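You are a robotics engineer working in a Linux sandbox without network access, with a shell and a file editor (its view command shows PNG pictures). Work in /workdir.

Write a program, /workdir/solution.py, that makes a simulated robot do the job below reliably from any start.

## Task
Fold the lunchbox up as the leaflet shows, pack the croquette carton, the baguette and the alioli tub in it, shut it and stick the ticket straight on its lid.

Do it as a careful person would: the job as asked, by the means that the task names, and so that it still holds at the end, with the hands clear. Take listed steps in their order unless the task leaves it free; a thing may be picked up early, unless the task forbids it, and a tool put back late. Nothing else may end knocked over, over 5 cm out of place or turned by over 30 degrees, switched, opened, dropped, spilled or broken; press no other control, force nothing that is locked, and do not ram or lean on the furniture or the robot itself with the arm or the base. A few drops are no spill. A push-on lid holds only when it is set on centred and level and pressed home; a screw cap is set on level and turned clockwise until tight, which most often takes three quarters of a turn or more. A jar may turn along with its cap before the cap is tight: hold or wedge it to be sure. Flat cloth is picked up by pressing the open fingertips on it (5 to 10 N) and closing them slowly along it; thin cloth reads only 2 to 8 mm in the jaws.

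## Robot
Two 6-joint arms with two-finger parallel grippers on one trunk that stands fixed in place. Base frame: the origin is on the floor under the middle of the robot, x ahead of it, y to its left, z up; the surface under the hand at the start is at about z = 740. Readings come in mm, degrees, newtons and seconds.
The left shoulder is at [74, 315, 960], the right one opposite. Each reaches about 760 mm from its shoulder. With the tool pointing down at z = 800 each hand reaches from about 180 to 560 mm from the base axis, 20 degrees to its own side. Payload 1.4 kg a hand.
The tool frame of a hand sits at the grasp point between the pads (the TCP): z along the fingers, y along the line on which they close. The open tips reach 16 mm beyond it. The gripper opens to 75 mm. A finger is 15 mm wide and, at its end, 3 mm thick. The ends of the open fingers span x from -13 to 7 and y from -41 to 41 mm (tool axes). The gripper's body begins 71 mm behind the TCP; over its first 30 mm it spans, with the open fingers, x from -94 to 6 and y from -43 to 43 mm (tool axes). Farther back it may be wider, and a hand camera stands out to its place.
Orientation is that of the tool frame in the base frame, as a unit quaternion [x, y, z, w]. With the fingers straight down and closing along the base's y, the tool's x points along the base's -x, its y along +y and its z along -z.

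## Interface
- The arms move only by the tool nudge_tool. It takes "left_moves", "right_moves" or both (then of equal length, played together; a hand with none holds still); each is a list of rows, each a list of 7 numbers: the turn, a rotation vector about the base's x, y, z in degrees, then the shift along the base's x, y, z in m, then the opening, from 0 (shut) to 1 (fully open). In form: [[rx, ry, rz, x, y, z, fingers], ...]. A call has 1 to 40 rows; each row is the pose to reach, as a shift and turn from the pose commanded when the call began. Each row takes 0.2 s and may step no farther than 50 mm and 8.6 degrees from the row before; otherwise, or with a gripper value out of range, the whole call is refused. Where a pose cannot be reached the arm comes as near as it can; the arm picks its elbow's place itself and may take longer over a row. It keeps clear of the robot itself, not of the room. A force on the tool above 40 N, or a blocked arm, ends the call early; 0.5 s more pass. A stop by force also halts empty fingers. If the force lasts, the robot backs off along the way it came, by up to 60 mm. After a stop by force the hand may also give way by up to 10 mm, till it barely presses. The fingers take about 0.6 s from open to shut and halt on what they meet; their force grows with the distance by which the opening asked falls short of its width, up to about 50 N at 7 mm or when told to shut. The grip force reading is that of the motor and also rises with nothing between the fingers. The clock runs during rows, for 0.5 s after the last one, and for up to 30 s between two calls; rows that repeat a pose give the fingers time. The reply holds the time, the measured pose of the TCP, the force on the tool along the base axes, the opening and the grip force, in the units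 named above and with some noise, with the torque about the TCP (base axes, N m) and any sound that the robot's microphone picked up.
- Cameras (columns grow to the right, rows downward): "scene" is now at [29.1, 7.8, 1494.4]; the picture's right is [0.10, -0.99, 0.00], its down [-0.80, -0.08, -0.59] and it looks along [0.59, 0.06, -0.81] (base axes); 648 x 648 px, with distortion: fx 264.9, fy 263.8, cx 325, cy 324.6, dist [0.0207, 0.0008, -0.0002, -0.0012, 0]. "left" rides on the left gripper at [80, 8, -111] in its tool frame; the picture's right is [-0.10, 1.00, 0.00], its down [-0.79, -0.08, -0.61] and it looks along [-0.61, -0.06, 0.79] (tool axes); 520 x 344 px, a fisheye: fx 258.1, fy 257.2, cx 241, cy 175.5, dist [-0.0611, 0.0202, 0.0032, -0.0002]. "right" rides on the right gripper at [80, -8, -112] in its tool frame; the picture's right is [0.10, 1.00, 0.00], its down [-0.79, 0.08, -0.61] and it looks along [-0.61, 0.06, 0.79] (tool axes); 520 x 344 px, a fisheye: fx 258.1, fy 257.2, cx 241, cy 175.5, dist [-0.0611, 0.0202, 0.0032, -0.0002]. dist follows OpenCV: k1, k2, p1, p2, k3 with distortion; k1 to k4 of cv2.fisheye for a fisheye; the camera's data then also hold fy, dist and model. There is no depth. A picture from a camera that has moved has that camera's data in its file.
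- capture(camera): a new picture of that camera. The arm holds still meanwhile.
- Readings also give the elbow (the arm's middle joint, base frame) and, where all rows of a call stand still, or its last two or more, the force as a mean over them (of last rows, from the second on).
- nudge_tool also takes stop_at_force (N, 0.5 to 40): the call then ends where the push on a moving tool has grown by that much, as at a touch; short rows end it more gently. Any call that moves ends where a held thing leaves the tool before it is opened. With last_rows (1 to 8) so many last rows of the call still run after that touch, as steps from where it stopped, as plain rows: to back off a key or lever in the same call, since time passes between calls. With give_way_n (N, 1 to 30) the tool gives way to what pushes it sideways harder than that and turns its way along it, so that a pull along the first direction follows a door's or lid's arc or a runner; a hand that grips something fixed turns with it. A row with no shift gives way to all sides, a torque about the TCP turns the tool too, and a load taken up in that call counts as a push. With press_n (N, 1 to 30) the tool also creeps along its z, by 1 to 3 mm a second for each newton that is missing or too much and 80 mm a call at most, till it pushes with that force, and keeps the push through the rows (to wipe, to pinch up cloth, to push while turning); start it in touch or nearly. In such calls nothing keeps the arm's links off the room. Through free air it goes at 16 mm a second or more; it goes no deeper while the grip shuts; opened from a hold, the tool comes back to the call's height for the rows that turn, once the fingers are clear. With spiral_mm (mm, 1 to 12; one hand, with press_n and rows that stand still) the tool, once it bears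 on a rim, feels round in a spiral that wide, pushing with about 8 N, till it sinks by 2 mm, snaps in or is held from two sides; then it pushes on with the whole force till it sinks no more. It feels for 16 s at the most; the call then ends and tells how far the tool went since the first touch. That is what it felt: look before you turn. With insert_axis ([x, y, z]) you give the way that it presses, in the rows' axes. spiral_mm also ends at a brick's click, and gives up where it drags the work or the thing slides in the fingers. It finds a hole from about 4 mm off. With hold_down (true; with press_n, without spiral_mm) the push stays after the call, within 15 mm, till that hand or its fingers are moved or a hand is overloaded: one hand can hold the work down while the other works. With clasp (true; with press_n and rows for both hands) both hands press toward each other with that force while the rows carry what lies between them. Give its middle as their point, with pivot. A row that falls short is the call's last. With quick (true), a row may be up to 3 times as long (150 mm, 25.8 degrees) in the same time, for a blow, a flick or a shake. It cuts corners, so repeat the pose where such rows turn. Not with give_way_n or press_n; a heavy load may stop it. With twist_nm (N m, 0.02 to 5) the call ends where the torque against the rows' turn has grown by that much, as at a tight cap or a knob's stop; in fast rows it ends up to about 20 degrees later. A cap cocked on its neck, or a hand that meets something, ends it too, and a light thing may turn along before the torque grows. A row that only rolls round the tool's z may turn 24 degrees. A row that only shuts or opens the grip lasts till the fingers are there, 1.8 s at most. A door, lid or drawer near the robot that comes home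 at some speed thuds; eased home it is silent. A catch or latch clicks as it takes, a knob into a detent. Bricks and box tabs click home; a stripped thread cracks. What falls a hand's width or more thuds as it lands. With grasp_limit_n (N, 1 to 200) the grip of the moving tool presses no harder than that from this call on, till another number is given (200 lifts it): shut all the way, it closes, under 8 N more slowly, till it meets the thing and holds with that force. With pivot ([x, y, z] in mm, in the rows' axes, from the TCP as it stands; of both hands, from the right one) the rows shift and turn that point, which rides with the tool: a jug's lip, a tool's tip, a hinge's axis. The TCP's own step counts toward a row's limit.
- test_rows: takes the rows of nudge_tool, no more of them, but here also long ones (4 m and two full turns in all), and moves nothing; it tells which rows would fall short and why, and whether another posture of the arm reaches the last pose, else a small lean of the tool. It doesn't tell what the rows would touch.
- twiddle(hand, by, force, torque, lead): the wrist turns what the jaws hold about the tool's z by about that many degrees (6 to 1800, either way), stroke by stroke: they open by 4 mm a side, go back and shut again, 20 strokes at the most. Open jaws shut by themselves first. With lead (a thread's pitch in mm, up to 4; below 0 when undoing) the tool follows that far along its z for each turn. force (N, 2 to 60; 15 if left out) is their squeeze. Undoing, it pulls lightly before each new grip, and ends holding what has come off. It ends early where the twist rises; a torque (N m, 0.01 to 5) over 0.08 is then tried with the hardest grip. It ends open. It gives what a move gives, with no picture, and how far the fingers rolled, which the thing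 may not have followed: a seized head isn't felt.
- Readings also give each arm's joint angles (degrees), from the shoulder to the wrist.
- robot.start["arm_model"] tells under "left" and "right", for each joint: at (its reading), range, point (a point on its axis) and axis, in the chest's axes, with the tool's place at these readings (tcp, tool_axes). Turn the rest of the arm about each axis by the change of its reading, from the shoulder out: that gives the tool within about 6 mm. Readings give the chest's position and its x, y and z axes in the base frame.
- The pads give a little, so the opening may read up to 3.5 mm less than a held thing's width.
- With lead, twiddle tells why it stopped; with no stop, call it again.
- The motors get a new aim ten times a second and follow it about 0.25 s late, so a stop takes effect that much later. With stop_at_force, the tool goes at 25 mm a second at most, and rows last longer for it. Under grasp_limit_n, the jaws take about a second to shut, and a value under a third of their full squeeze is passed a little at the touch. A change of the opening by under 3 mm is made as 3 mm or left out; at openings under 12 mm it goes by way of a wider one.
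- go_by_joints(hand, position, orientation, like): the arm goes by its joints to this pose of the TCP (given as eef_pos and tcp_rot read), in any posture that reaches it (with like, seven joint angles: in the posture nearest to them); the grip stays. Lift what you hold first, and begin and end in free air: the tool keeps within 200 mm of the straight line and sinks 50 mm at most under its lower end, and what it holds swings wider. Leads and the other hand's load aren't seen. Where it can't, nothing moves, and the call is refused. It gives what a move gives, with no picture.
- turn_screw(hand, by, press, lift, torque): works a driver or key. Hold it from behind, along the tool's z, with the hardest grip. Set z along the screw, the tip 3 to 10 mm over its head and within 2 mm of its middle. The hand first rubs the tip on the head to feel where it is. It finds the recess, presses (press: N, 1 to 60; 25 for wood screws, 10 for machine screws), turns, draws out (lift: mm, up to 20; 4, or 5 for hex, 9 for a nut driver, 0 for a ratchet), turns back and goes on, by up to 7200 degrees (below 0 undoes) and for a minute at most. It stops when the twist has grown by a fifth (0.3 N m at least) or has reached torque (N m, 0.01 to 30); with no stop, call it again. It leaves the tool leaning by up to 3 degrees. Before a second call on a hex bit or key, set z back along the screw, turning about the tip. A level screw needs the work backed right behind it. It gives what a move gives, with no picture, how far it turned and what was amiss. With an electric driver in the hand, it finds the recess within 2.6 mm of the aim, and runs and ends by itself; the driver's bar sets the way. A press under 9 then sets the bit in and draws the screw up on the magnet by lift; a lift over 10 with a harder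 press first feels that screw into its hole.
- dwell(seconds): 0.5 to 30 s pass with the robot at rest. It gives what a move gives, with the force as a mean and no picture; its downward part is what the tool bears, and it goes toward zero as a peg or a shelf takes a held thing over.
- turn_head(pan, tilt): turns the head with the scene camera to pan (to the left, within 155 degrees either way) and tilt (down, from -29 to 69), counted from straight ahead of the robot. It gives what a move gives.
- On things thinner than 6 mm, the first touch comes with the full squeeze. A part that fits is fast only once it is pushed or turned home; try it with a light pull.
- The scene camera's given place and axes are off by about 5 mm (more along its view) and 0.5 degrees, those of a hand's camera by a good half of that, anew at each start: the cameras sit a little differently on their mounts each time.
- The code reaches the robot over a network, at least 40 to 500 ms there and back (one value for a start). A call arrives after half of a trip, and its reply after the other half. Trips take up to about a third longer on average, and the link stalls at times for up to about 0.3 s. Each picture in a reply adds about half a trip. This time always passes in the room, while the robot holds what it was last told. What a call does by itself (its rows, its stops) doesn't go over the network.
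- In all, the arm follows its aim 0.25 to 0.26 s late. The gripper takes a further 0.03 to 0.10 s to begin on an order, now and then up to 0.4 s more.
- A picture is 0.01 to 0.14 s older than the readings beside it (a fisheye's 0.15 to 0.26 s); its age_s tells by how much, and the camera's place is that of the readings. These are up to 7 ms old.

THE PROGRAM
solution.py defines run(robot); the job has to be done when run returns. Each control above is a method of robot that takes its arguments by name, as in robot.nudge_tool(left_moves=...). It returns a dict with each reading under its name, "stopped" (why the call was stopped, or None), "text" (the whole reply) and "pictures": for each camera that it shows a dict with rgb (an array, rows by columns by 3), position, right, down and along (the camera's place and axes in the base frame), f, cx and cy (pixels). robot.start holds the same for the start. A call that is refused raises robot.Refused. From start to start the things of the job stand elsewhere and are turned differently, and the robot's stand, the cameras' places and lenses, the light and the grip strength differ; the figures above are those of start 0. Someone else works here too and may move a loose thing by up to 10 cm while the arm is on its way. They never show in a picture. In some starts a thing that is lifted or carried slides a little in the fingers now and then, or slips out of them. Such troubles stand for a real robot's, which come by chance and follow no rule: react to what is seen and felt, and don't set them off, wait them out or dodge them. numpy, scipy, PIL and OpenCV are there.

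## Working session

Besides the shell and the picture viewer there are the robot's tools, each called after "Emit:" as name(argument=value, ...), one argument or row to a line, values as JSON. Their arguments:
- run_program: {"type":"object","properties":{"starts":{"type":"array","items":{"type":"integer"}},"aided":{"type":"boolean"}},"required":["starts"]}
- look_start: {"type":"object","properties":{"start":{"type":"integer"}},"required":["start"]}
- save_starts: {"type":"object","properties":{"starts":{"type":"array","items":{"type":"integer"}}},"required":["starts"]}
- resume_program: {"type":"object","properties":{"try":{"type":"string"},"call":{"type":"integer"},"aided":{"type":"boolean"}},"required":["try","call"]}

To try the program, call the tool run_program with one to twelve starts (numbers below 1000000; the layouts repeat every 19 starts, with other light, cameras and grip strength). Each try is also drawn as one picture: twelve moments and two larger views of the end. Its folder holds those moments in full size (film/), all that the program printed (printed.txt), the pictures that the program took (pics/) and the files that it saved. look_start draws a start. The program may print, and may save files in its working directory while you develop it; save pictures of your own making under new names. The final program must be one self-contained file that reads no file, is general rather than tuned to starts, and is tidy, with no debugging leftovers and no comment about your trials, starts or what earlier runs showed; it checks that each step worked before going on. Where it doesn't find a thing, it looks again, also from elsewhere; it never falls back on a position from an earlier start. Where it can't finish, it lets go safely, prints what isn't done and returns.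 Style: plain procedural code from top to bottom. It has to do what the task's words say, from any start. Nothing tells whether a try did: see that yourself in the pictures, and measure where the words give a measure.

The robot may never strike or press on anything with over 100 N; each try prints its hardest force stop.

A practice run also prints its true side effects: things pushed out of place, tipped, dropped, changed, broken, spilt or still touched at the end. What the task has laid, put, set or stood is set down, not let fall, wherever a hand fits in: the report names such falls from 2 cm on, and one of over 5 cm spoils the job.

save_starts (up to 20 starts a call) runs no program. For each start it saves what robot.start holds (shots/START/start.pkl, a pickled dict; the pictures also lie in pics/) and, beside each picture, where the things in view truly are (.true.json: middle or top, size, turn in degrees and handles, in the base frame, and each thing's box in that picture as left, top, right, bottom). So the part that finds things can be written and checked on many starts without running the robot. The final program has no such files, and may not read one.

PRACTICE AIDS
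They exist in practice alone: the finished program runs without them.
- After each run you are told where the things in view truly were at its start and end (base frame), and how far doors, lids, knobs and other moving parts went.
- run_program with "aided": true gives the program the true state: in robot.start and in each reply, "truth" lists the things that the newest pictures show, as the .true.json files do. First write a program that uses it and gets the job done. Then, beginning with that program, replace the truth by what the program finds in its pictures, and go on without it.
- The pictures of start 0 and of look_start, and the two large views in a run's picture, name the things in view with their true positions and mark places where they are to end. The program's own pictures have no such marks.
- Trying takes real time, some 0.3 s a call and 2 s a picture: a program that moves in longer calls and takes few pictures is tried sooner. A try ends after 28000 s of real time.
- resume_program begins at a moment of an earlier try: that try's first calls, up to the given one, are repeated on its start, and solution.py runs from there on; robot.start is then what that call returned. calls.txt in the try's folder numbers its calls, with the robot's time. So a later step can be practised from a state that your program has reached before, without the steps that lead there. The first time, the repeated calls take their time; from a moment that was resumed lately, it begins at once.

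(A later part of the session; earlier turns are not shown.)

```bash
cd /workdir && ls && cat core.py
```

```text
boxm.py
build.py
cal5.py
core.py
dbg.py
dry.py
e1.py
e2.py
lib0.py
model.py
pics
runs
shots
solution.py
start0
steps.py
tmp
import numpy as np
import cv2
from scipy.spatial.transform import Rotation
from scipy.optimize import least_squares
from scipy.ndimage import map_coordinates

HANDS = ("left", "right")
JOINTS = [0, 1, 3, 4, 5, 6]
STIFFNESS = np.array([80.0, 80.0, 80.0, 10.0, 10.0, 10.0])
DEAD_BAND = np.array([0.35, 1.3, 0.95, 0.55, 0.65, 0.6])
TIP = np.array([1.0, 0.0, 16.0])
DOWN = np.diag([-1.0, 1.0, -1.0])
S = {}


def vec(*v):
    return np.array(v, float)


def unit(v):
    v = np.asarray(v, float)
    return v / np.linalg.norm(v)


def rot(v):
    return cv2.Rodrigues(np.radians(np.asarray(v, float)))[0]


def rotvec(R):
    return np.degrees(Rotation.from_matrix(R).as_rotvec())


def cross(a, b):
    return np.stack([a[..., 1] * b[..., 2] - a[..., 2] * b[..., 1], a[..., 2] * b[..., 0] - a[..., 0] * b[..., 2],
                     a[..., 0] * b[..., 1] - a[..., 1] * b[..., 0]], -1)


def frame(z, x):
    z = unit(z)
    x = unit(np.asarray(x, float) - z * np.dot(x, z))
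    return np.c_[x, np.cross(z, x), z]


def setup(robot):
    start = robot.start
    S.update(robot=robot, last=start)
    chest = np.array(start["chest position"])
    for hand in HANDS:
        m = start["arm_model"][hand]
        axes = np.array(m["axis"])[JOINTS]
        S[hand] = dict(at=np.array(m["at"])[JOINTS], limits=np.array(m["range"])[JOINTS],
                       points=np.array(m["point"])[JOINTS] + [0, 0, round(chest[2])],
                       axes=axes / np.linalg.norm(axes, axis=1)[:, None],
                       tcp=np.array(m["tcp"]) + [0, 0, round(chest[2])],
                       tool=Rotation.from_matrix(np.array(m["tool_axes"]).T).as_matrix(),
                       cal=np.zeros(18), grip=min(1.0, start[hand + "_finger_gap"] / 75))
        read_joints(hand)
        S[hand].update(aim=S[hand]["q"].copy(), goal=S[hand]["q"].copy(), force=np.zeros(6))


def chain(hand, q):
    arm = S[hand]
    R, t, points, axes = np.eye(3), np.zeros(3), np.empty((6, 3)), np.empty((6, 3))
    for i in range(6):
        points[i], axes[i] = R @ arm["points"][i] + t, R @ arm["axes"][i]
        R = R @ rot(arm["axes"][i] * (q[i] - arm["at"][i]))
        t = points[i] - R @ arm["points"][i]
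    return R @ arm["tcp"] + t, R @ arm["tool"], points, axes


def true_chain(hand, q, cal=None):
    cal = S[hand]["cal"] if cal is None else cal
    p, R, points, axes = chain(hand, q + cal[:6])
    B = rot(cal[12:15])
    t = points[0] + cal[15:18] - B @ points[0]
    return B @ (p + R @ TIP) + t, B @ R, points @ B.T + t, axes @ B.T


def solve(hand, p, R, q, model=true_chain):
    limits = S[hand]["limits"]
    q = q.copy()
    for _ in range(50):
        now, Rnow, points, axes = model(hand, q)
        e = np.r_[p - now, 150 * cv2.Rodrigues(R @ Rnow.T)[0].ravel()]
        if e @ e < 4e-4:
            break
        Jm = np.r_[cross(axes, now - points).T, 150 * axes.T]
        dq = np.degrees(np.linalg.solve(Jm.T @ Jm + 30 * np.eye(6), Jm.T @ e))
        q = np.clip(q + dq * min(1, 15 / np.abs(dq).max()), limits[:, 0] + 2, limits[:, 1] - 2)
    return q, np.linalg.norm(e)


def read_joints(hand):
    r = S["last"]
    q = np.array(r[hand + "_joint angles"])[JOINTS]
    p = np.array(r[hand + "_eef_pos"])
    _, R, _, _ = chain(hand, q)
    S[hand]["q"] = solve(hand, p, R, q, chain)[0]


def tip_pose(hand):
    return true_chain(hand, S[hand]["q"])[:2]


def goal_pose(hand):
    return true_chain(hand, S[hand]["goal"])[:2]


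def take(reply):
    S["last"] = reply
    for hand in HANDS:
        read_joints(hand)
    for line in reply["text"].split("\n"):
        if not line.startswith(("time", "left_", "right_", "chest", "head", "left joints", "right joints", "stops so")):
            print("   >>", reply["time"], line)
    return reply


def send(aims, **options):
    """aims: for each hand a list of (joint aim, opening), one for each row."""
    count = max(len(a) for a in aims.values())
    aims = {h: a + a[-1:] * (count - len(a)) for h, a in aims.items()}
    poses = {h: [chain(h, S[h]["aim"])[:2]] for h in aims}
    rows = []
    for i in range(count):
        before = {h: rows[-1][h][0] if rows else S[h]["aim"] for h in aims}
        need = 1
        for h in aims:
            (p0, R0), (p1, R1) = poses[h][-1], chain(h, aims[h][i][0])[:2]
            need = max(need, np.linalg.norm(p1 - p0) / 46, np.linalg.norm(rotvec(R1 @ R0.T)) / 8.2)
            poses[h].append((p1, R1))
        need = int(np.ceil(need))
        for k in range(1, need + 1):
            rows.append({h: (before[h] + (aims[h][i][0] - before[h]) * k / need, aims[h][i][1]) for h in aims})
    for first in range(0, len(rows), 40):
        part, moves = rows[first:first + 40], {}
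        for h in aims:
            p0, R0 = chain(h, S[h]["aim"])[:2]
            moves[h + "_moves"] = []
            for row in part:
                p, R = chain(h, row[h][0])[:2]
                moves[h + "_moves"].append([*map(float, rotvec(R @ R0.T)), *map(float, (p - p0) / 1000), float(row[h][1])])
        reply = take(S["robot"].nudge_tool(**moves, **options))
        for h in aims:
            S[h]["aim"], S[h]["grip"] = part[-1][h]
        S.setdefault("log", []).append(({h: [r[h][0] for r in part] for h in aims}, {h: S[h]["q"] for h in HANDS}, reply["time"]))
        if reply["stopped"] or "out of reach" in reply["text"]:
            for h in aims:
                S[h].update(aim=S[h]["q"].copy(), goal=S[h]["q"].copy())
            return False
    return True


def way(p=None, R=None, grip=None, force=None, speed=150.0, rows=1, lever=0.0):
    return dict(p=p, R=R, grip=grip, force=force, speed=speed, rows=rows, lever=lever)


def trace(hand, ways):
    arm = S[hand]
    q, grip, force = arm["goal"], arm["grip"], arm["force"]
    p, R = goal_pose(hand)
    out = []
    for w in ways:
        p1 = p if w["p"] is None else np.asarray(w["p"], float)
        R1 = R if w["R"] is None else w["R"]
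        grip1 = grip if w["grip"] is None else w["grip"]
        force1 = np.zeros(3) if w["force"] is None else np.asarray(w["force"], float)
        force1 = np.r_[force1, np.cross(w["lever"] * R1[:, 1], force1)]
        turn = rotvec(R1 @ R.T)
        n = int(np.ceil(max(w["rows"], np.linalg.norm(p1 - p) / (0.2 * w["speed"]), np.linalg.norm(turn) / min(6.5, 2 + 0.04 * w["speed"]))))
        for k in np.arange(1, n + 1) / n:
            q, miss = solve(hand, p + (p1 - p) * k, rot(turn * k) @ R, q)
            if miss > 3:
                print("MISS", hand, round(miss), (p + (p1 - p) * k).round(), q.round())
                if miss > 12 and not S.get("dry"):
                    raise RuntimeError("out of reach")
            out.append((q, grip1, force + (force1 - force) * k))
        p, R, grip, force = p1, R1, grip1, force1
    return out


def push_offset(hand, q, force):
    p, _, points, axes = true_chain(hand, q)
    return np.degrees((cross(axes, p - points) @ force[:3] + axes @ force[3:]) / 1000 / STIFFNESS)


def compensate(hand, steps):
    arm = S[hand]
    at, aims = arm["q"].copy(), []
    for q, grip, force in steps:
        push = push_offset(hand, q, force)
        side = np.clip((q - at) / 0.06, -1, 1)
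        side = np.where(np.abs(push) > 0.5 * DEAD_BAND, np.where(np.abs(q - at) > 0.15, side, np.sign(push)), side)
        aims.append((np.clip(q + push + side * DEAD_BAND, arm["limits"][:, 0] + 0.5, arm["limits"][:, 1] - 0.5), grip))
        at = q
    return aims


def move(left=None, right=None, **options):
    steps = {h: trace(h, w) for h, w in zip(HANDS, (left, right)) if w}
    ok = send({h: compensate(h, s) for h, s in steps.items()}, **options)
    if ok:
        for h, s in steps.items():
            S[h]["goal"], _, S[h]["force"] = s[-1]
    return ok


def settle(*hands, tolerance=1.0, tries=4):
    for _ in range(tries):
        aims = {}
        for h in hands:
            arm = S[h]
            if np.linalg.norm(tip_pose(h)[0] - goal_pose(h)[0]) > tolerance:
                e = arm["goal"] - arm["q"]
                lead = arm["aim"] - arm["q"]
                loaded = np.sign(lead) == np.sign(e)
                aim = np.where(loaded & (np.abs(lead) > 0.6 * DEAD_BAND), arm["aim"] + e, arm["goal"] + 0.8 * np.sign(e) * DEAD_BAND)
                aims[h] = [(np.where(np.abs(e) > 0.07, aim, arm["q"] + 0.5 * lead), arm["grip"])]
        if not aims:
            return
        send(aims)


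def picture(camera):
    reply = S["robot"].capture(camera=camera)
    S["truth"] = reply.get("truth")
    return reply["pictures"][camera]
```

```bash
cd /workdir && cat model.py steps.py dbg.py build.py cal5.py
```

```text
TABLE = 740.0
PANELS = {}


def add_panel(name, parent, hinge, axis, outline):
    PANELS[name] = dict(parent=parent, hinge=vec(*hinge, 1.5), axis=vec(*axis, 0), outline=np.array([(u, v, 1.5) for u, v in outline]))


def mirrored(half):
    return [(u, -v) for u, v in half[::-1]]


def both_halves(half):
    return half + mirrored(half)


add_panel("base", None, (0, 0), (1, 0), both_halves([(-61.5, 103.2), (61.5, 103.2)]))
add_panel("front", "base", (-61.5, 0), (0, 1), both_halves([(-113.5, 0.01), (-116.5, 7.5), (-124.5, 11), (-124.5, 99.8), (-61.5, 99.8)]))
add_panel("back", "base", (61.5, 0), (0, -1), both_halves([(61.5, 99.8), (124.5, 99.8)]))
add_panel("lid", "back", (124.5, 0), (0, -1), both_halves([(124.5, 91.7), (244.5, 91.7)]))
add_panel("tuck", "lid", (244.5, 0), (0, -1), both_halves([(244.5, 86), (281, 86), (291, 83.3), (298.3, 76), (301, 66)]))
for side, hand in ((1, "left"), (-1, "right")):
    for name, parent, hinge, outline in (
            ("front ear", "front", 99.8, [(-123.5, 99.8), (-121.5, 134), (-108, 156.5), (-69, 156.5), (-65, 152.5), (-65, 99.8)]),
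            ("back ear", "back", 99.8, [(65, 99.8), (65, 152.5), (69, 156.5), (108, 156.5), (121.5, 134), (123.5, 99.8)]),
            ("outer", "base", 103.2, [(-63, 103.2), (-63, 166.3), (63, 166.3), (63, 103.2)]),
            ("top", hand + " outer", 166.3, [(-60, 166.3), (-60, 173.1), (60, 173.1), (60, 166.3)]),
            ("inner", hand + " top", 173.1, [(-59, 173.1), (-56.5, 234.3), (56.5, 234.3), (59, 173.1)]),
            ("wing", "lid", 91.7, [(127, 91.7), (131, 105), (141, 119), (157, 132), (179, 144.7), (220, 144.7), (238, 91.7)])):
        add_panel(hand + " " + name, parent, (0, side * hinge), (side, 0), outline if side > 0 else mirrored(outline))


def panel_frames(folds):
    frames = {"base": (np.eye(3), np.zeros(3))}
    for name, panel in PANELS.items():
        if panel["parent"]:
            R0, t0 = frames[panel["parent"]]
            R = rot(panel["axis"] * folds.get(name, 0.0))
            frames[name] = (R0 @ R, t0 + R0 @ (panel["hinge"] - R @ panel["hinge"]))
    return frames


def at(u, v, z):
    return S["box"][0] + S["box"][1] @ vec(u, v, z)


def along(*direction):
    return S["box"][1] @ vec(*direction)


def held(camera, swing=0.0, tilt=0.0):
    """The tool over the box: camera toward that azimuth, swung toward the camera, tilted toward a finger."""
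    return S["box"][1] @ rot([0, 0, camera - 180]) @ rot([tilt, 0, 0]) @ rot([0, -swing, 0]) @ DOWN


SIDE = {"left": 1, "right": -1}
OTHER = {"left": "right", "right": "left"}


def go(hand, *ways, **options):
    if not move(**{hand: list(ways)}, **options):
        show("FAILED", hand)
        angles("failed", (hand, "scene"))
        raise RuntimeError("move failed")


def park_way(hand):
    return way(vec(300, SIDE[hand] * 330, 960), rot([0, 0, 0]) @ rot([0, -10, 0]) @ DOWN, speed=220)


def pinch_up(hand, inner, outward, reach, camera, top, swing=0.0):
    """Presses one finger on the card and one beside the flap, squeezes the flap's edge and tips the hand."""
    outward = along(*outward, 0)
    sign = np.sign(outward @ held(camera)[:, 1])

    def pose(tilt, gap):
        R = held(camera, swing, sign * tilt)
        return at(*inner, 3 + 4 * np.sin(np.radians(swing))) + sign * gap / 2 * R[:, 1], R

    p, R = pose(-1.5, 75)
    go(hand, way(p + [0, 0, 110], R, 1, speed=220), way(p + [0, 0, 12], speed=100))
    settle(hand)
    go(hand, way(p, speed=15), way(force=[0, 0, -20], rows=4))
    show("down", hand)
    go(hand, way(pose(-1.5, reach)[0], grip=0, force=[0, 0, -20], rows=6), grasp_limit_n=12)
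    show("shut", hand)
    gap = reach if S.get("dry") else S["last"][hand + "_finger_gap"] + 2
    if S.get("dry"):
        S[hand]["grip"] = gap / 75
    for tilts, squeeze in (([-0.5, 0.5, 1.5, 2.5, 3.5, 5, 7, 9, 12], 12), ([15, 18, 21], 9), ([24, 27, 30], 7), ([33, 36, 39], 5), ([42, 45, 48], 4)):
        if tilts[-1] <= top:
            go(hand, *[way(*pose(t, gap - 3 * (max(t, 0) / 50) ** 2), force=vec(0, 0, -22) - 3 * outward, lever=-sign * gap / 2 * (1 - t / 60)) for t in tilts], grasp_limit_n=squeeze)
            show("tilted", hand)
            angles("tilted %.1f" % S["last"][hand + "_grasp_force"], (hand,))
    p, R = pose(top, 75)
    go(hand, way(p, R, grip=1, force=[0, 0, -8], lever=-sign * 37, rows=4), way(p + [0, 0, 25], rows=2),
       way(p + [0, 0, 110], pose(10, 75)[1]), grasp_limit_n=200)
    angles("free", (hand,))


def anchor(hand, u, v, R, press=20):
    p = at(u, v, 3)
    go(hand, way(p + [0, 0, 130], R, 0, speed=220), way(p + [0, 0, 12], speed=100))
    settle(hand, tolerance=2, tries=2)
    go(hand, way(p, speed=15), way(force=[0, 0, -press], rows=3))
    show("anchor", hand)


def lift(hand, height=150):
    p = goal_pose(hand)[0]
    go(hand, way(p + [0, 0, 15], speed=50), way(vec(p[0], p[1], TABLE + height)))


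def behind_back(angle, distance, v, offset=7.0):
    S["folds"]["back"] = angle
    a = np.radians(angle)
    return at(61.5 + distance * np.cos(a) + offset * np.sin(a), v, 1.5 + distance * np.sin(a) - offset * np.cos(a))


def raise_back():
    anchor("right", -38, -45, held(270, 0, -25))
    rest = S["folds"]["back"]
    if rest < 10:
        return
    under = behind_back(rest, 130, 0, 25)
    go("left", way(under + along(-20, 165, 80), held(180, 20, -45), 0, speed=220), way(under + along(0, 165, 8)), way(under + along(0, 125, 0), speed=80))
    angles("under", ("left",))
    go("left", *[way(behind_back(a, d, v), held(180, max(0, 70 - a) * 0.45, -48), speed=80) for a, d, v in ((rest + 8, 130, 118), (45, 130, 116), (60, 125, 114), (75, 115, 110), (86, 100, 105), (88, 75, 95), (90, 54, 88))])
    angles("90", ("left",))
    for top in (100, 110, 120, 130):
        go("left", *[way(behind_back(a, 54, 88), speed=60) for a in np.linspace(top - 30, top, 4)], way(rows=2))
        angles("over", ("left",))
        go("left", way(behind_back(top - 20, 54, 88), speed=60), way(behind_back(top - 45, 54, 88), speed=60))
        if angles("rest", ("left",)).get("back", 0) > 86:
            break
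    S["folds"]["back"] = 90
    p = goal_pose("left")[0]
    go("left", way(p + along(10, 90, 50)), way(p + along(-10, 150, 120), held(180, 15, -25)))


def step_front_pinch():
    pinch_up("right", (-54, -45), (-1, 0), 70, 270, 39)
    S["folds"]["front"] = 14


def step_side_pinches():
    for hand in ("right", "left"):
        s = SIDE[hand]
        go(OTHER[hand], park_way(OTHER[hand]))
        pinch_up(hand, (0, s * 165), (0, s), 69, 180, 48)
        S["folds"][hand + " inner"] = 22


def step_back_pinch():
    go("left", park_way("left"))
    pinch_up("right", (52, -115), (1, 0), 70, 270, 48)
    S["folds"]["back"] = 20


STEPS = [step_front_pinch, step_side_pinches, step_back_pinch, raise_back]


def finger(p, R, direction, gap=75.0):
    """Where the tool has to be for the finger on that side to be at p."""
    return p - np.sign(R[:, 1] @ direction) * gap / 2 * R[:, 1]


def before_front(angle, distance, offset=1.5):
    S["folds"]["front"] = angle
    a = np.radians(angle)
    return at(-61.5 - distance * np.cos(a) - offset * np.sin(a), -75, 1.5 + distance * np.sin(a) - offset * np.cos(a))


def raise_front():
    anchor("left", 20, 78, held(90, 22, 0))
    R = held(270, 18, -20)
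    out = along(-1, 0, 0)
    put = lambda p, **k: way(finger(p, R, out), R, **k)
    go("right", put(at(-118, -75, 110), grip=1, speed=220), put(at(-130, -75, 14)))
    settle("right")
    go("right", put(at(-129, -75, 4), speed=20), put(at(-119, -75, 3), speed=30))
    show("under", "right")
    angles("under", ("right",))
    go("right", *[put(before_front(a, 61, 0) + 14 * R[:, 2], speed=50) for a in (20, 30, 40, 50)])
    show("50", "right")
    angles("50", ("right",))
    low = 50
    for top in (70, 90, 105, 120, 135, 150, 165):
        go("right", *[put(before_front(a, 48), speed=60) for a in np.linspace(low, top, 6)], way(rows=2))
        now = angles("over %d" % top, ("right",)).get("front", 0)
        low = top - 35 - 0.2 * top
        go("right", *[put(before_front(a, 48), speed=60) for a in np.linspace(top, low, 6)])
        now = angles("rest", ("right",)).get("front", 0)
    lift("right")
    angles("rest", ("right",))


STEPS[2] = raise_front


import pickle, base64
np.set_printoptions(precision=1, suppress=True, linewidth=200)
A=np.array
SHORT={'right front ear':'right front ear','left front ear':'left front ear','right back ear':'right back ear','left back ear':'left back ear','front wall':'front','back wall':'back','right outer wall':'right outer','left outer wall':'left outer','right wall top':'right top','left wall top':'left top','right inner wall':'right inner','left inner wall':'left inner','lid':'lid','tuck flap':'tuck','right lid wing':'right wing','left lid wing':'left wing'}
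PIV={'lunchbox front wall':(-61.5,0),'lunchbox back wall':(61.5,0),'lunchbox left outer wall':(0,103.2),'lunchbox right outer wall':(0,-103.2)}
def tb(p): return (p-S['box'][0])@S['box'][1]
def show(tag,*hands):
    for h in hands or HANDS:
        p,R=tip_pose(h); g,Rg=goal_pose(h)
        print(tag,'t=%.0f'%S['last']['time'],h[0],'tip',tb(p),'err',(p-g)@S['box'][1],'rot %.1f'%np.linalg.norm(rotvec(R@Rg.T)),'F',(A(S['last'][h+'_contact_force'])@S['box'][1]).round(),'gap',S['last'][h+'_finger_gap'])
def truth_box(T):
    if 'lunchbox' not in T: return None
    b=T['lunchbox']; c=A(b['centre'][:2]); yaw=b['yaw']+90
    yaw=(yaw+90)%180-90
    P=[(0,0)]+[PIV[n] for n in PIV if n in T]; Q=[c]+[T[n]['pivot'][:2] for n in PIV if n in T]
    P=A(P,float);Q=A(Q,float)
    f=lambda x:np.r_[(P@rot([0,0,x[2]])[:2,:2].T+x[:2]-Q).ravel(),(x[2]-yaw)*1.0]
    return least_squares(f,np.r_[c,yaw]).x
def angles(tag,cams=('scene',)):
    a={};T={}
    for c in cams:
        picture(c); T.update({t['name']:t for t in S['truth'] or []})
    for t in T.values():
        if 'now' in t: a[SHORT[t['name'][9:]]]=round(t['now'])
    x=truth_box(T); S['T']=T
    print('  ##',tag,'#%d'%S['calls'],x if x is not None else '','tilt %d'%T['lunchbox']['tilt'] if x is not None and T['lunchbox']['tilt'] else '',' '.join(f"{''.join(w[0] for w in k.split()).upper() if ' ' in k else k}={v}" for k,v in sorted(a.items()) if v!=0))
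    return a
def relocate(cams=('scene',)):
    a=angles('at',cams); x=truth_box(S['T'])
    if x is not None: S['box']=(vec(x[0],x[1],740),rot([0,0,x[2]]))
    S['folds'].update(a)
class Counting:
    def __init__(s,r): s.r=r; s.start=r.start; s.Refused=r.Refused
    def __getattr__(s,n):
        f=getattr(s.r,n)
        def g(**k):
            S['calls']+=1
            return f(**k)
        return g
def run(robot):
    S['calls']=0
    if STATE:
        S.update(pickle.loads(base64.b64decode(STATE))); S.update(robot=Counting(robot),last=robot.start)
    else:
        setup(Counting(robot)); S['folds']={}
        for h in HANDS: S[h]['cal']=A(CAL5[h]); S[h]['cal'][17]+=1
    for i in range(FIRST,min(LAST+1,len(STEPS))):
        print('=====',i,STEPS[i].__name__,'call',S['calls'])
        relocate()
        STEPS[i]()
        pickle.dump({k:v for k,v in S.items() if k not in('robot','last','log','truth','T')},open('ckpt_%d.pkl'%(i+1),'wb'))
    relocate()
import sys,glob,base64,pickle
# build.py FIRST LAST [RUN]
first,last=int(sys.argv[1]),int(sys.argv[2]); state=''
if first:
    f=glob.glob('runs/%03d_*/ckpt_%d.pkl'%(int(sys.argv[3]),first))[0]; b=open(f,'rb').read(); state=base64.b64encode(b).decode()
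    print('resume',f.split('/')[1],'call',pickle.loads(b)['calls'])
s=''.join(open(f).read() for f in ('core.py','model.py','steps.py','cal5.py','dbg.py'))
open('solution.py','w').write(s+f'\nFIRST,LAST,STATE={first},{last},"{state}"\n')
CAL5={'left': [-0.15, 1.06, -0.16, -0.38, 0.13, 3.33, -0.26, -0.28, 0.04, 0.02, -0.83, -2.88, 0.82, -0.44, 0.02, -0.23, -0.99, 6.71], 'right': [0.22, -0.67, 0.65, 3.33, 1.01, -0.71, -0.15, 0.13, 0.1, -0.94, -1.53, -3.58, -1.44, -0.01, 0.02, 15.82, 4.6, -0.01]}
```

View /workdir/start0/pics/000_scene.png

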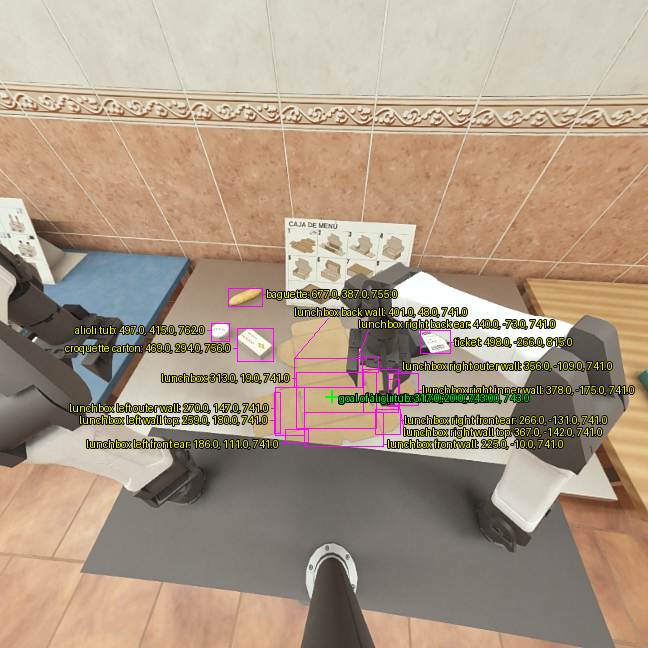

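```bash
cd /workdir && cat dry.py tmp/d.py tmp/sheet.py lib0.py; ls tmp runs; cat shots/0/pics/*scene.true.json | head -c 5000
```

```text
# offline check of reach and clearances: exec after core.py+model.py+steps
import pickle,types
A=np.array; np.set_printoptions(precision=1,suppress=True,linewidth=200)
def hand_points(gap,hand):
    P=[];L=[]
    for sg in (1,-1):
        for k in np.linspace(0,1,16):
            z=16-74*k; x0=-3-77*k; th=3+21*k
            for x in np.linspace(x0,6,2+int(8*k)):
                for y in (0,th): P.append((x,sg*(gap/2+y),z)); L.append('tip' if k<0.15 else 'finger')
    w=max(45,gap/2+25)
    for z in (-58,-85):
        for x in np.linspace(-94,6,11):
            for y in np.linspace(-w,w,11):
                if z==-58 and abs(y)<gap/2: P.append((x,y,-70))
                else: P.append((x,y,z))
                L.append('rail')
    for z in np.arange(-85,-230,-15):
        for a in np.radians(np.arange(0,360,30)): P.append((-44+32*np.cos(a),32*np.sin(a),z)); L.append('wrist')
    cy=8 if hand=='left' else -8
    for x in np.arange(-10,75,8): P.append((x,cy,-120)); L.append('stalk')
    for d in np.r_[np.eye(3),-np.eye(3),A([[a,b,c] for a in(1,-1) for b in(1,-1) for c in (1,-1)])/1.73]: P.append(A([88,cy,-118])+17*d); L.append('cam')
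    return A(P)-TIP,A(L)
def slab_dist(P,poly):
    a=poly[:,:2]; b=np.roll(a,-1,0); X=P[:,None,:2]-a; E=b-a
    t=np.clip((X*E).sum(2)/(E*E).sum(1),0,1); d=np.linalg.norm(X-t[...,None]*E,axis=2).min(1)
    c=((a[:,1]>P[:,None,1])!=(b[:,1]>P[:,None,1]))&(X[...,0]<E[:,0]*X[...,1]/np.where(E[:,1]==0,1e-9,E[:,1]))
    d=np.where(c.sum(1)%2==1,0,d)
    return np.hypot(d,np.maximum(abs(P[:,2]-1.5)-1.5,0))
REPORT={}; QR={}
def note(key,d,info):
    if d<REPORT.get(key,(1e9,))[0]: REPORT[key]=(d,info)
def world_points(h,q,grip):
    p,R,pts,_=true_chain(h,q); P,L=hand_points(grip*75,h); W=P@R.T+p
    return W,L,pts
def check_row(state,folds,moving):
    C={h:world_points(h,*state[h]) for h in HANDS}; F=panel_frames(folds)
    for h in moving:
        W,L,pts=C[h]; Bx=(W-S['box'][0])@S['box'][1]; tip=(true_chain(h,state[h][0])[0]-S['box'][0])@S['box'][1]
        q=state[h][0]; lo,hi=QR.get(h,(q,q)); QR[h]=(np.minimum(lo,q),np.maximum(hi,q))
        d=np.hypot(np.maximum(W[:,0]-160,0),np.maximum(np.maximum(790-W[:,2],W[:,2]-865),0)); i=d.argmin(); note((h,'PLATE'),d[i]-15,(L[i],tip.round()))
        m=L!='tip'; i=np.where(m)[0][W[m,2].argmin()]; note((h,'table'),W[i,2]-740+5,(L[i],tip.round()))
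    for h in HANDS:
        W,L,pts=C[h]; Bx=(W-S['box'][0])@S['box'][1]; tip=(true_chain(h,state[h][0])[0]-S['box'][0])@S['box'][1]; m=L!='tip'
        for n,P in PANELS.items():
            R,t=F[n]; d=slab_dist((Bx[m]-t)@R,P['outline']); i=d.argmin(); note((h,n),d[i],(L[m][i],tip.round()))
    from scipy.spatial import cKDTree
    def more(h):
        W,L,pts=C[h]; return W
    d,i=cKDTree(C['left'][0]).query(C['right'][0]); j=d.argmin(); note(('both','HANDS'),d[j]-25,(C['right'][1][j],C['left'][1][i[j]]))
    a=np.linspace(C['left'][2][2],C['left'][2][3],6); b=np.linspace(C['right'][2][2],C['right'][2][3],6)
    a=np.r_[a,C['left'][2][4:]]; b=np.r_[b,C['right'][2][4:]]
    note(('both','ARMS'),np.linalg.norm(a[:,None]-b,axis=2).min()-100,'')
_way=way
def way(*a,**k):
    w=_way(*a,**k); w['folds']=dict(S['folds']); return w
def move(left=None,right=None,**opt):
    rows={}
    for h,ws in zip(HANDS,(left,right)):
        if not ws: continue
        rows[h]=[]; prev=dict(S['shown'])
        for w in ws:
            st=trace(h,[w])
            for k,s in enumerate(st):
                f={n:prev.get(n,0)+(w['folds'].get(n,0)-prev.get(n,0))*(k+1)/len(st) for n in w['folds']}
                rows[h].append((s[0],s[1],f))
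            S[h].update(goal=st[-1][0],q=st[-1][0],grip=st[-1][1],force=st[-1][2]); prev=w['folds']
    n=max(len(r) for r in rows.values()); S['t']+=0.2*n+0.9
    for i in range(n):
        st={h:(rows[h][min(i,len(rows[h])-1)][:2] if h in rows else (S[h]['q'],S[h]['grip'])) for h in HANDS}
        f=max(rows.values(),key=len)[i][2]
        check_row(st,f,rows)
    S['shown']=f
    for h in HANDS: S['last'][h+'_finger_gap']=max(S[h]['grip']*75,S.get('drygap',0))
    return True
def settle(*a,**k): S['t']+=1.5
def report(tag,lim=8):
    print('==',tag,'t=%.0f'%S['t'],' '.join(f"{h[0]}:{QR[h][0].round().astype(int)}..{QR[h][1].round().astype(int)}" for h in QR))
    for k,(d,i) in REPORT.items():
        if d<lim: print('    ',k[0],k[1],'%.0f'%d,*i)
    REPORT.clear(); QR.clear()
def angles(*a,**k): return {}
def show(*a,**k): pass
def dry_setup(x,y,yaw,start=5):
    setup(types.SimpleNamespace(start=pickle.load(open(f'shots/{start}/start.pkl','rb'))))
    S.update(box=(vec(x,y,740),rot([0,0,yaw])),folds={},shown={},t=0,dry=True)
import sys
for f in ('core.py','model.py','steps.py','dry.py'): exec(open(f).read())
dry_setup(*[float(a) for a in sys.argv[1:4]])
first=int(sys.argv[4]) if len(sys.argv)>4 else 0
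for i,f in enumerate(STEPS[:int(sys.argv[5])+1 if len(sys.argv)>5 else 99]):
    if i<first:
        _c=check_row; check_row=lambda *a:None; f(); check_row=_c
    else: f(); report(f.__name__)
import sys,glob,cv2,numpy as np,os
# usage: sheet.py run [cams] [first] [last] [cols]
run=sorted(glob.glob('runs/%03d_*'%int(sys.argv[1])))[0]
cams=sys.argv[2] if len(sys.argv)>2 else 'srl'
fs=[f for f in sorted(glob.glob(run+'/pics/*.png'),key=lambda f:int(os.path.basename(f).split('_')[0])) if os.path.basename(f).split('_')[1][0] in cams and not os.path.basename(f).startswith('000')]
a=int(sys.argv[3]) if len(sys.argv)>3 else 0; b=int(sys.argv[4]) if len(sys.argv)>4 else 999
cols=int(sys.argv[5]) if len(sys.argv)>5 else 4
print(len(fs),'pics'); fs=fs[a:b]
import json
ims=[]
for f in fs:
    im=cv2.imread(f)
    if 'scene' in f:
        c=json.load(open(f[:-3]+'json')); X=(np.array([380,0,780])-c['position'])@np.c_[c['right'],c['down'],c['along']]
        x,y=int(c['cx']+c['f']*X[0]/X[2]),int(c['cy']+c['f']*X[1]/X[2])
        im=im[y-80:y+70,x-100:x+100]; im=cv2.resize(im,(400,300),interpolation=cv2.INTER_CUBIC)
    else: im=cv2.resize(im[::-1,::-1][:,30:490],(400,300),interpolation=cv2.INTER_AREA)
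    cv2.putText(im,os.path.basename(f)[:-4],(4,16),0,0.55,(0,0,255),2); ims.append(im)
while len(ims)%cols: ims.append(ims[0]*0)
cv2.imwrite('tmp/a.png',np.vstack([np.hstack(ims[i:i+cols]) for i in range(0,len(ims),cols)]))
import numpy as np, cv2
from scipy.spatial.transform import Rotation as Rot
from scipy.optimize import least_squares
np.set_printoptions(precision=1, suppress=True, linewidth=200)
A=np.array
def rv(v): return Rot.from_rotvec(np.radians(v)).as_matrix()
def tov(R): return np.degrees(Rot.from_matrix(R).as_rotvec())
DOWN=np.diag([-1.,1,-1])
def unit(v):
    v=A(v,float); return v/np.linalg.norm(v)
def frame(z,x):
    z=unit(z); x=A(x,float); x=unit(x-z*(x@z)); return np.c_[x,np.cross(z,x),z]
J=[0,1,3,4,5,6]
class Kin:
    def __init__(s,start,hand):
        m=start['arm_model'][hand]
        s.at=A(m['at'])[J]; s.rng=A(m['range'])[J]; s.pt=A(m['point'])[J]+[0,0,960]; s.ax=A(m['axis'])[J]
        s.ax/=np.linalg.norm(s.ax,axis=1)[:,None]
        s.tcp=A(m['tcp'])+[0,0,960]; s.R0=Rot.from_matrix(A(m['tool_axes']).T).as_matrix()
    def fk(s,q,full=False):
        R=np.eye(3); t=np.zeros(3); P=[];X=[]
        for i in range(6):
            P.append(R@s.pt[i]+t); X.append(R@s.ax[i])
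            Ri=cv2.Rodrigues(s.ax[i]*np.radians(q[i]-s.at[i]))[0]
            t=t+R@(s.pt[i]-Ri@s.pt[i]); R=R@Ri
        if full: return R@s.tcp+t,R@s.R0,A(P),A(X)
        return R@s.tcp+t,R@s.R0
    def ik(s,p,R,q0=None,it=60):
        q=A(s.at if q0 is None else q0,float).copy()
        for _ in range(it):
            pp,RR,P,X=s.fk(q,True)
            e=np.r_[p-pp,200*cv2.Rodrigues(R@RR.T)[0].ravel()]
            if np.linalg.norm(e)<0.05: break
            Jm=np.r_[np.cross(X,pp-P).T,200*X.T]
            dq=np.degrees(np.linalg.solve(Jm.T@Jm+100*np.eye(6),Jm.T@e))
            dq*=min(1,20/np.abs(dq).max())
            q=np.clip(q+dq,s.rng[:,0],s.rng[:,1])
        return q,np.linalg.norm(e)
class Bot:
    def __init__(s,robot):
        s.r=robot; s.last=robot.start
        s.cmd={h:s.pose(h) for h in ('left','right')}
        s.grip={h:min(1,s.last[h+'_finger_gap']/75) for h in ('left','right')}
    def pose(s,h):
        return A(s.last[h+'_eef_pos'],float),Rot.from_quat(s.last[h+'_tcp_rot']).as_matrix()
    def rows(s,h,wps,step=40,turn=7):
        p,R=s.cmd[h]; g=s.grip[h]; out=[]
        for (p1,R1,g1) in wps:
            p1=p if p1 is None else A(p1,float); R1=R if R1 is None else R1; g1=g if g1 is None else g1
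            v=tov(R1@R.T); n=int(max(1,np.ceil(np.linalg.norm(p1-p)/step),np.ceil(np.linalg.norm(v)/turn)))
            for i in range(1,n+1): out.append((p+(p1-p)*i/n,rv(v*i/n)@R,g1))
            p,R,g=p1,R1,g1
        return out
    def move(s,left=None,right=None,step=40,turn=7,**kw):
        T={h:s.rows(h,w,step,turn) for h,w in (('left',left),('right',right)) if w}
        n=max(len(t) for t in T.values())
        for t in T.values(): t+= [t[-1]]*(n-len(t))
        for i in range(0,n,40):
            a={}
            for h,t in T.items():
                p0,R0=s.cmd[h]
                a[h+'_moves']=[[*map(float,tov(R@R0.T)),*map(float,(p-p0)/1000),float(g)] for p,R,g in t[i:i+40]]
            s.last=s.r.nudge_tool(**a,**kw)
            for h,t in T.items():
                p,R,g=t[i:i+40][-1]; s.cmd[h]=(p,R); s.grip[h]=g
            if s.last['stopped']:
                print('STOPPED',s.last['stopped'])
                for h in T: s.cmd[h]=s.pose(h)
                break
        return s.last
    def show(s,tag=''):
        for h in ('left','right'):
            p,R=s.pose(h); print(tag,h,p,'err',p-s.cmd[h][0],tov(R@s.cmd[h][1].T),'F',s.last[h+'_contact_force'],'gap',s.last[h+'_finger_gap'],'q',s.last[h+'_joint angles'])
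CAM_AL=A([-0.61,-0.06,0.79])
def cam_R(c):
    return Rot.from_matrix(np.c_[c['right'],c['down'],c['along']]).as_matrix()
def proj_c(c,X):
    X=np.atleast_2d(X); k=c['dist']
    if c['model']=='fisheye':
        r=np.hypot(X[:,0],X[:,1])+1e-9; t=np.arctan2(r,X[:,2]); t2=t*t
        s=t*(1+t2*(k[0]+t2*(k[1]+t2*(k[2]+t2*k[3]))))/r
        x,y=X[:,0]*s,X[:,1]*s
    else:
        a,b=X[:,0]/X[:,2],X[:,1]/X[:,2]; r2=a*a+b*b; s=1+r2*(k[0]+r2*(k[1]+r2*k[4]))
        x=a*s+2*k[2]*a*b+k[3]*(r2+2*a*a); y=b*s+k[2]*(r2+2*b*b)+2*k[3]*a*b
    return np.c_[c['f']*x+c['cx'],c['fy']*y+c['cy']]
def proj(c,P): return proj_c(c,(np.atleast_2d(P)-A(c['position']))@cam_R(c))
def rays_c(c,uv):
    uv=np.atleast_2d(A(uv,float)); k=A(c['dist'],float)
    x=(uv[:,0]-c['cx'])/c['f']; y=(uv[:,1]-c['cy'])/c['fy']
    if c['model']=='fisheye':
        td=np.hypot(x,y)+1e-9; t=td.copy()
        for _ in range(12):
            t2=t*t; t=td/(1+t2*(k[0]+t2*(k[1]+t2*(k[2]+t2*k[3]))))
        return np.c_[x/td*np.sin(t),y/td*np.sin(t),np.cos(t)]
    n=cv2.undistortPoints(np.c_[x,y][:,None],np.eye(3),k)[:,0]
    d=np.c_[n,np.ones(len(n))]; return d/np.linalg.norm(d,axis=1)[:,None]
def back(c,uv,z):
    d=rays_c(c,uv)@cam_R(c).T; o=A(c['position'])
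    return o+d*((z-o[2])/d[:,2])[:,None]
runs:
002_start4
003_start4
004_start16
005_start5
006_start5
007_start5
008_start5
009_start5
010_start5
011_start5
012_start5
013_start5
014_start5
015_start5
016_start5
017_start5

tmp:
a.png
all0.png
all1.png
b.png
calfit.pkl
d.py
fit0.py
k.py
lay.py
m.py
sheet.py
t.py
{"time_s": 0.0, "things": [{"name": "lunchbox", "centre": [313.0, 19.0, 741.0], "size": [206.0, 123.0, 3.0], "yaw": -72.0, "tilt": 0, "foot_top_z": [740.0, 743.0], "box": [296, 372, 376, 428]}, {"name": "croquette carton", "centre": [469.0, 294.0, 756.0], "size": [110.0, 52.0, 32.0], "yaw": 56.0, "tilt": 0, "foot_top_z": [740.0, 772.0], "box": [237, 328, 273, 361]}, {"name": "lunchbox inside", "top": [317.0, 20.0, 743.0], "size": [162.0, 96.0], "yaw": -72.0}, {"name": "baguette", "centre": [677.0, 387.0, 755.0], "size": [129.0, 41.0, 31.0], "yaw": -51.0, "tilt": 0, "foot_top_z": [740.0, 771.0], "box": [228, 288, 262, 306]}, {"name": "alioli tub", "centre": [497.0, 415.0, 762.0], "size": [56.0, 56.0, 43.0], "yaw": 90.0, "tilt": 0, "foot_top_z": [740.0, 783.0], "box": [211, 323, 229, 341]}, {"name": "ticket", "centre": [498.0, -266.0, 815.0], "size": [60.0, 80.0, 0.0], "yaw": -70.0, "tilt": 0, "foot_top_z": [815.0, 816.0], "box": [420, 330, 450, 353]}, {"name": "lunchbox right front ear", "centre": [266.0, -131.0, 741.0], "handles": [[277.0, -151.0, 741.0]], "moves": "turns", "axis": [-0.95, -0.32, 0.0], "pivot": [256.0, -106.0, 741.0], "now": -0.0, "shut_open": [90.0, 0.0], "box": [375, 409, 400, 434]}, {"name": "lunchbox front wall", "centre": [225.0, -10.0, 741.0], "moves": "turns", "axis": [-0.32, 0.95, 0.0], "pivot": [255.0, -1.0, 741.0], "now": 0.0, "shut_open": [90.0, 0.0], "box": [304, 412, 383, 446]}, {"name": "lunchbox right outer wall", "centre": [356.0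, -109.0, 741.0], "moves": "turns", "axis": [-0.95, -0.32, 0.0], "pivot": [346.0, -79.0, 741.0], "now": 0.0, "shut_open": [90.0, 0.0], "box": [363, 369, 398, 412]}, {"name": "lunchbox right wall top", "centre": [367.0, -142.0, 741.0], "moves": "turns", "axis": [-0.95, -0.32, 0.0], "pivot": [366.0, -139.0, 741.0], "now": 0.0, "shut_open": [90.0, 0.0], "box": [388, 379, 399, 406]}, {"name": "lunchbox right inner wall", "centre": [378.0, -175.0, 741.0], "handles": [[385.0, -197.0, 741.0]], "moves": "turns", "axis": [-0.95, -0.32, 0.0], "pivot": [368.0, -145.0, 741.0], "now": 0.0, "shut_open": [90.0, 0.0], "box": [388, 373, 418, 405]}, {"name": "lunchbox right back ear", "centre": [440.0, -73.0, 741.0], "handles": [[443.0, -95.0, 741.0]], "moves": "turns", "axis": [-0.95, -0.32, 0.0], "pivot": [433.0, -46.0, 741.0], "now": 0.0, "shut_open": [90.0, 0.0], "box": [358, 356, 378, 372]}, {"name": "lunchbox back wall", "centre": [401.0, 48.0, 741.0], "moves": "turns", "axis": [0.32, -0.95, 0.0], "pivot": [371.0, 38.0, 741.0], "now": -0.0, "shut_open": [90.0, 0.0], "box": [294, 358, 362, 387]}, {"name": "lunchbox left front ear", "centre": [186.0, 111.0, 741.0], "handles": [[182.0, 133.0, 741.0]], "moves": "turns", "axis": [0.95, 0.32, 0.0], "pivot": [192.0, 84.0, 741.0], "now": -0.0, "shut_open": [90.0, 0.0], "box": [285, 429, 308, 442]}, {"name": "lunchbox left outer wall", "centre": [270.0, 147.0, 741.0], "moves": "turns", "axis": [0.95, 0.32, 0.0], "pivot": [280.0, 117.0, 741.0], "now": 0.0, "shut_open": [90.0, 0.0], "box": [275, 387, 304, 435]}, {"name": "lunchbox left wall top", "centre": [259.0, 180.0, 741.0], "moves": "turns", "axis": [0.95, 0.32, 0.0], "pivot": [260.0, 177.0, 741.0], "now": 0.0, "shut_open": [90.0, 0.0], "box": [274, 392, 280, 433]}]}
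```

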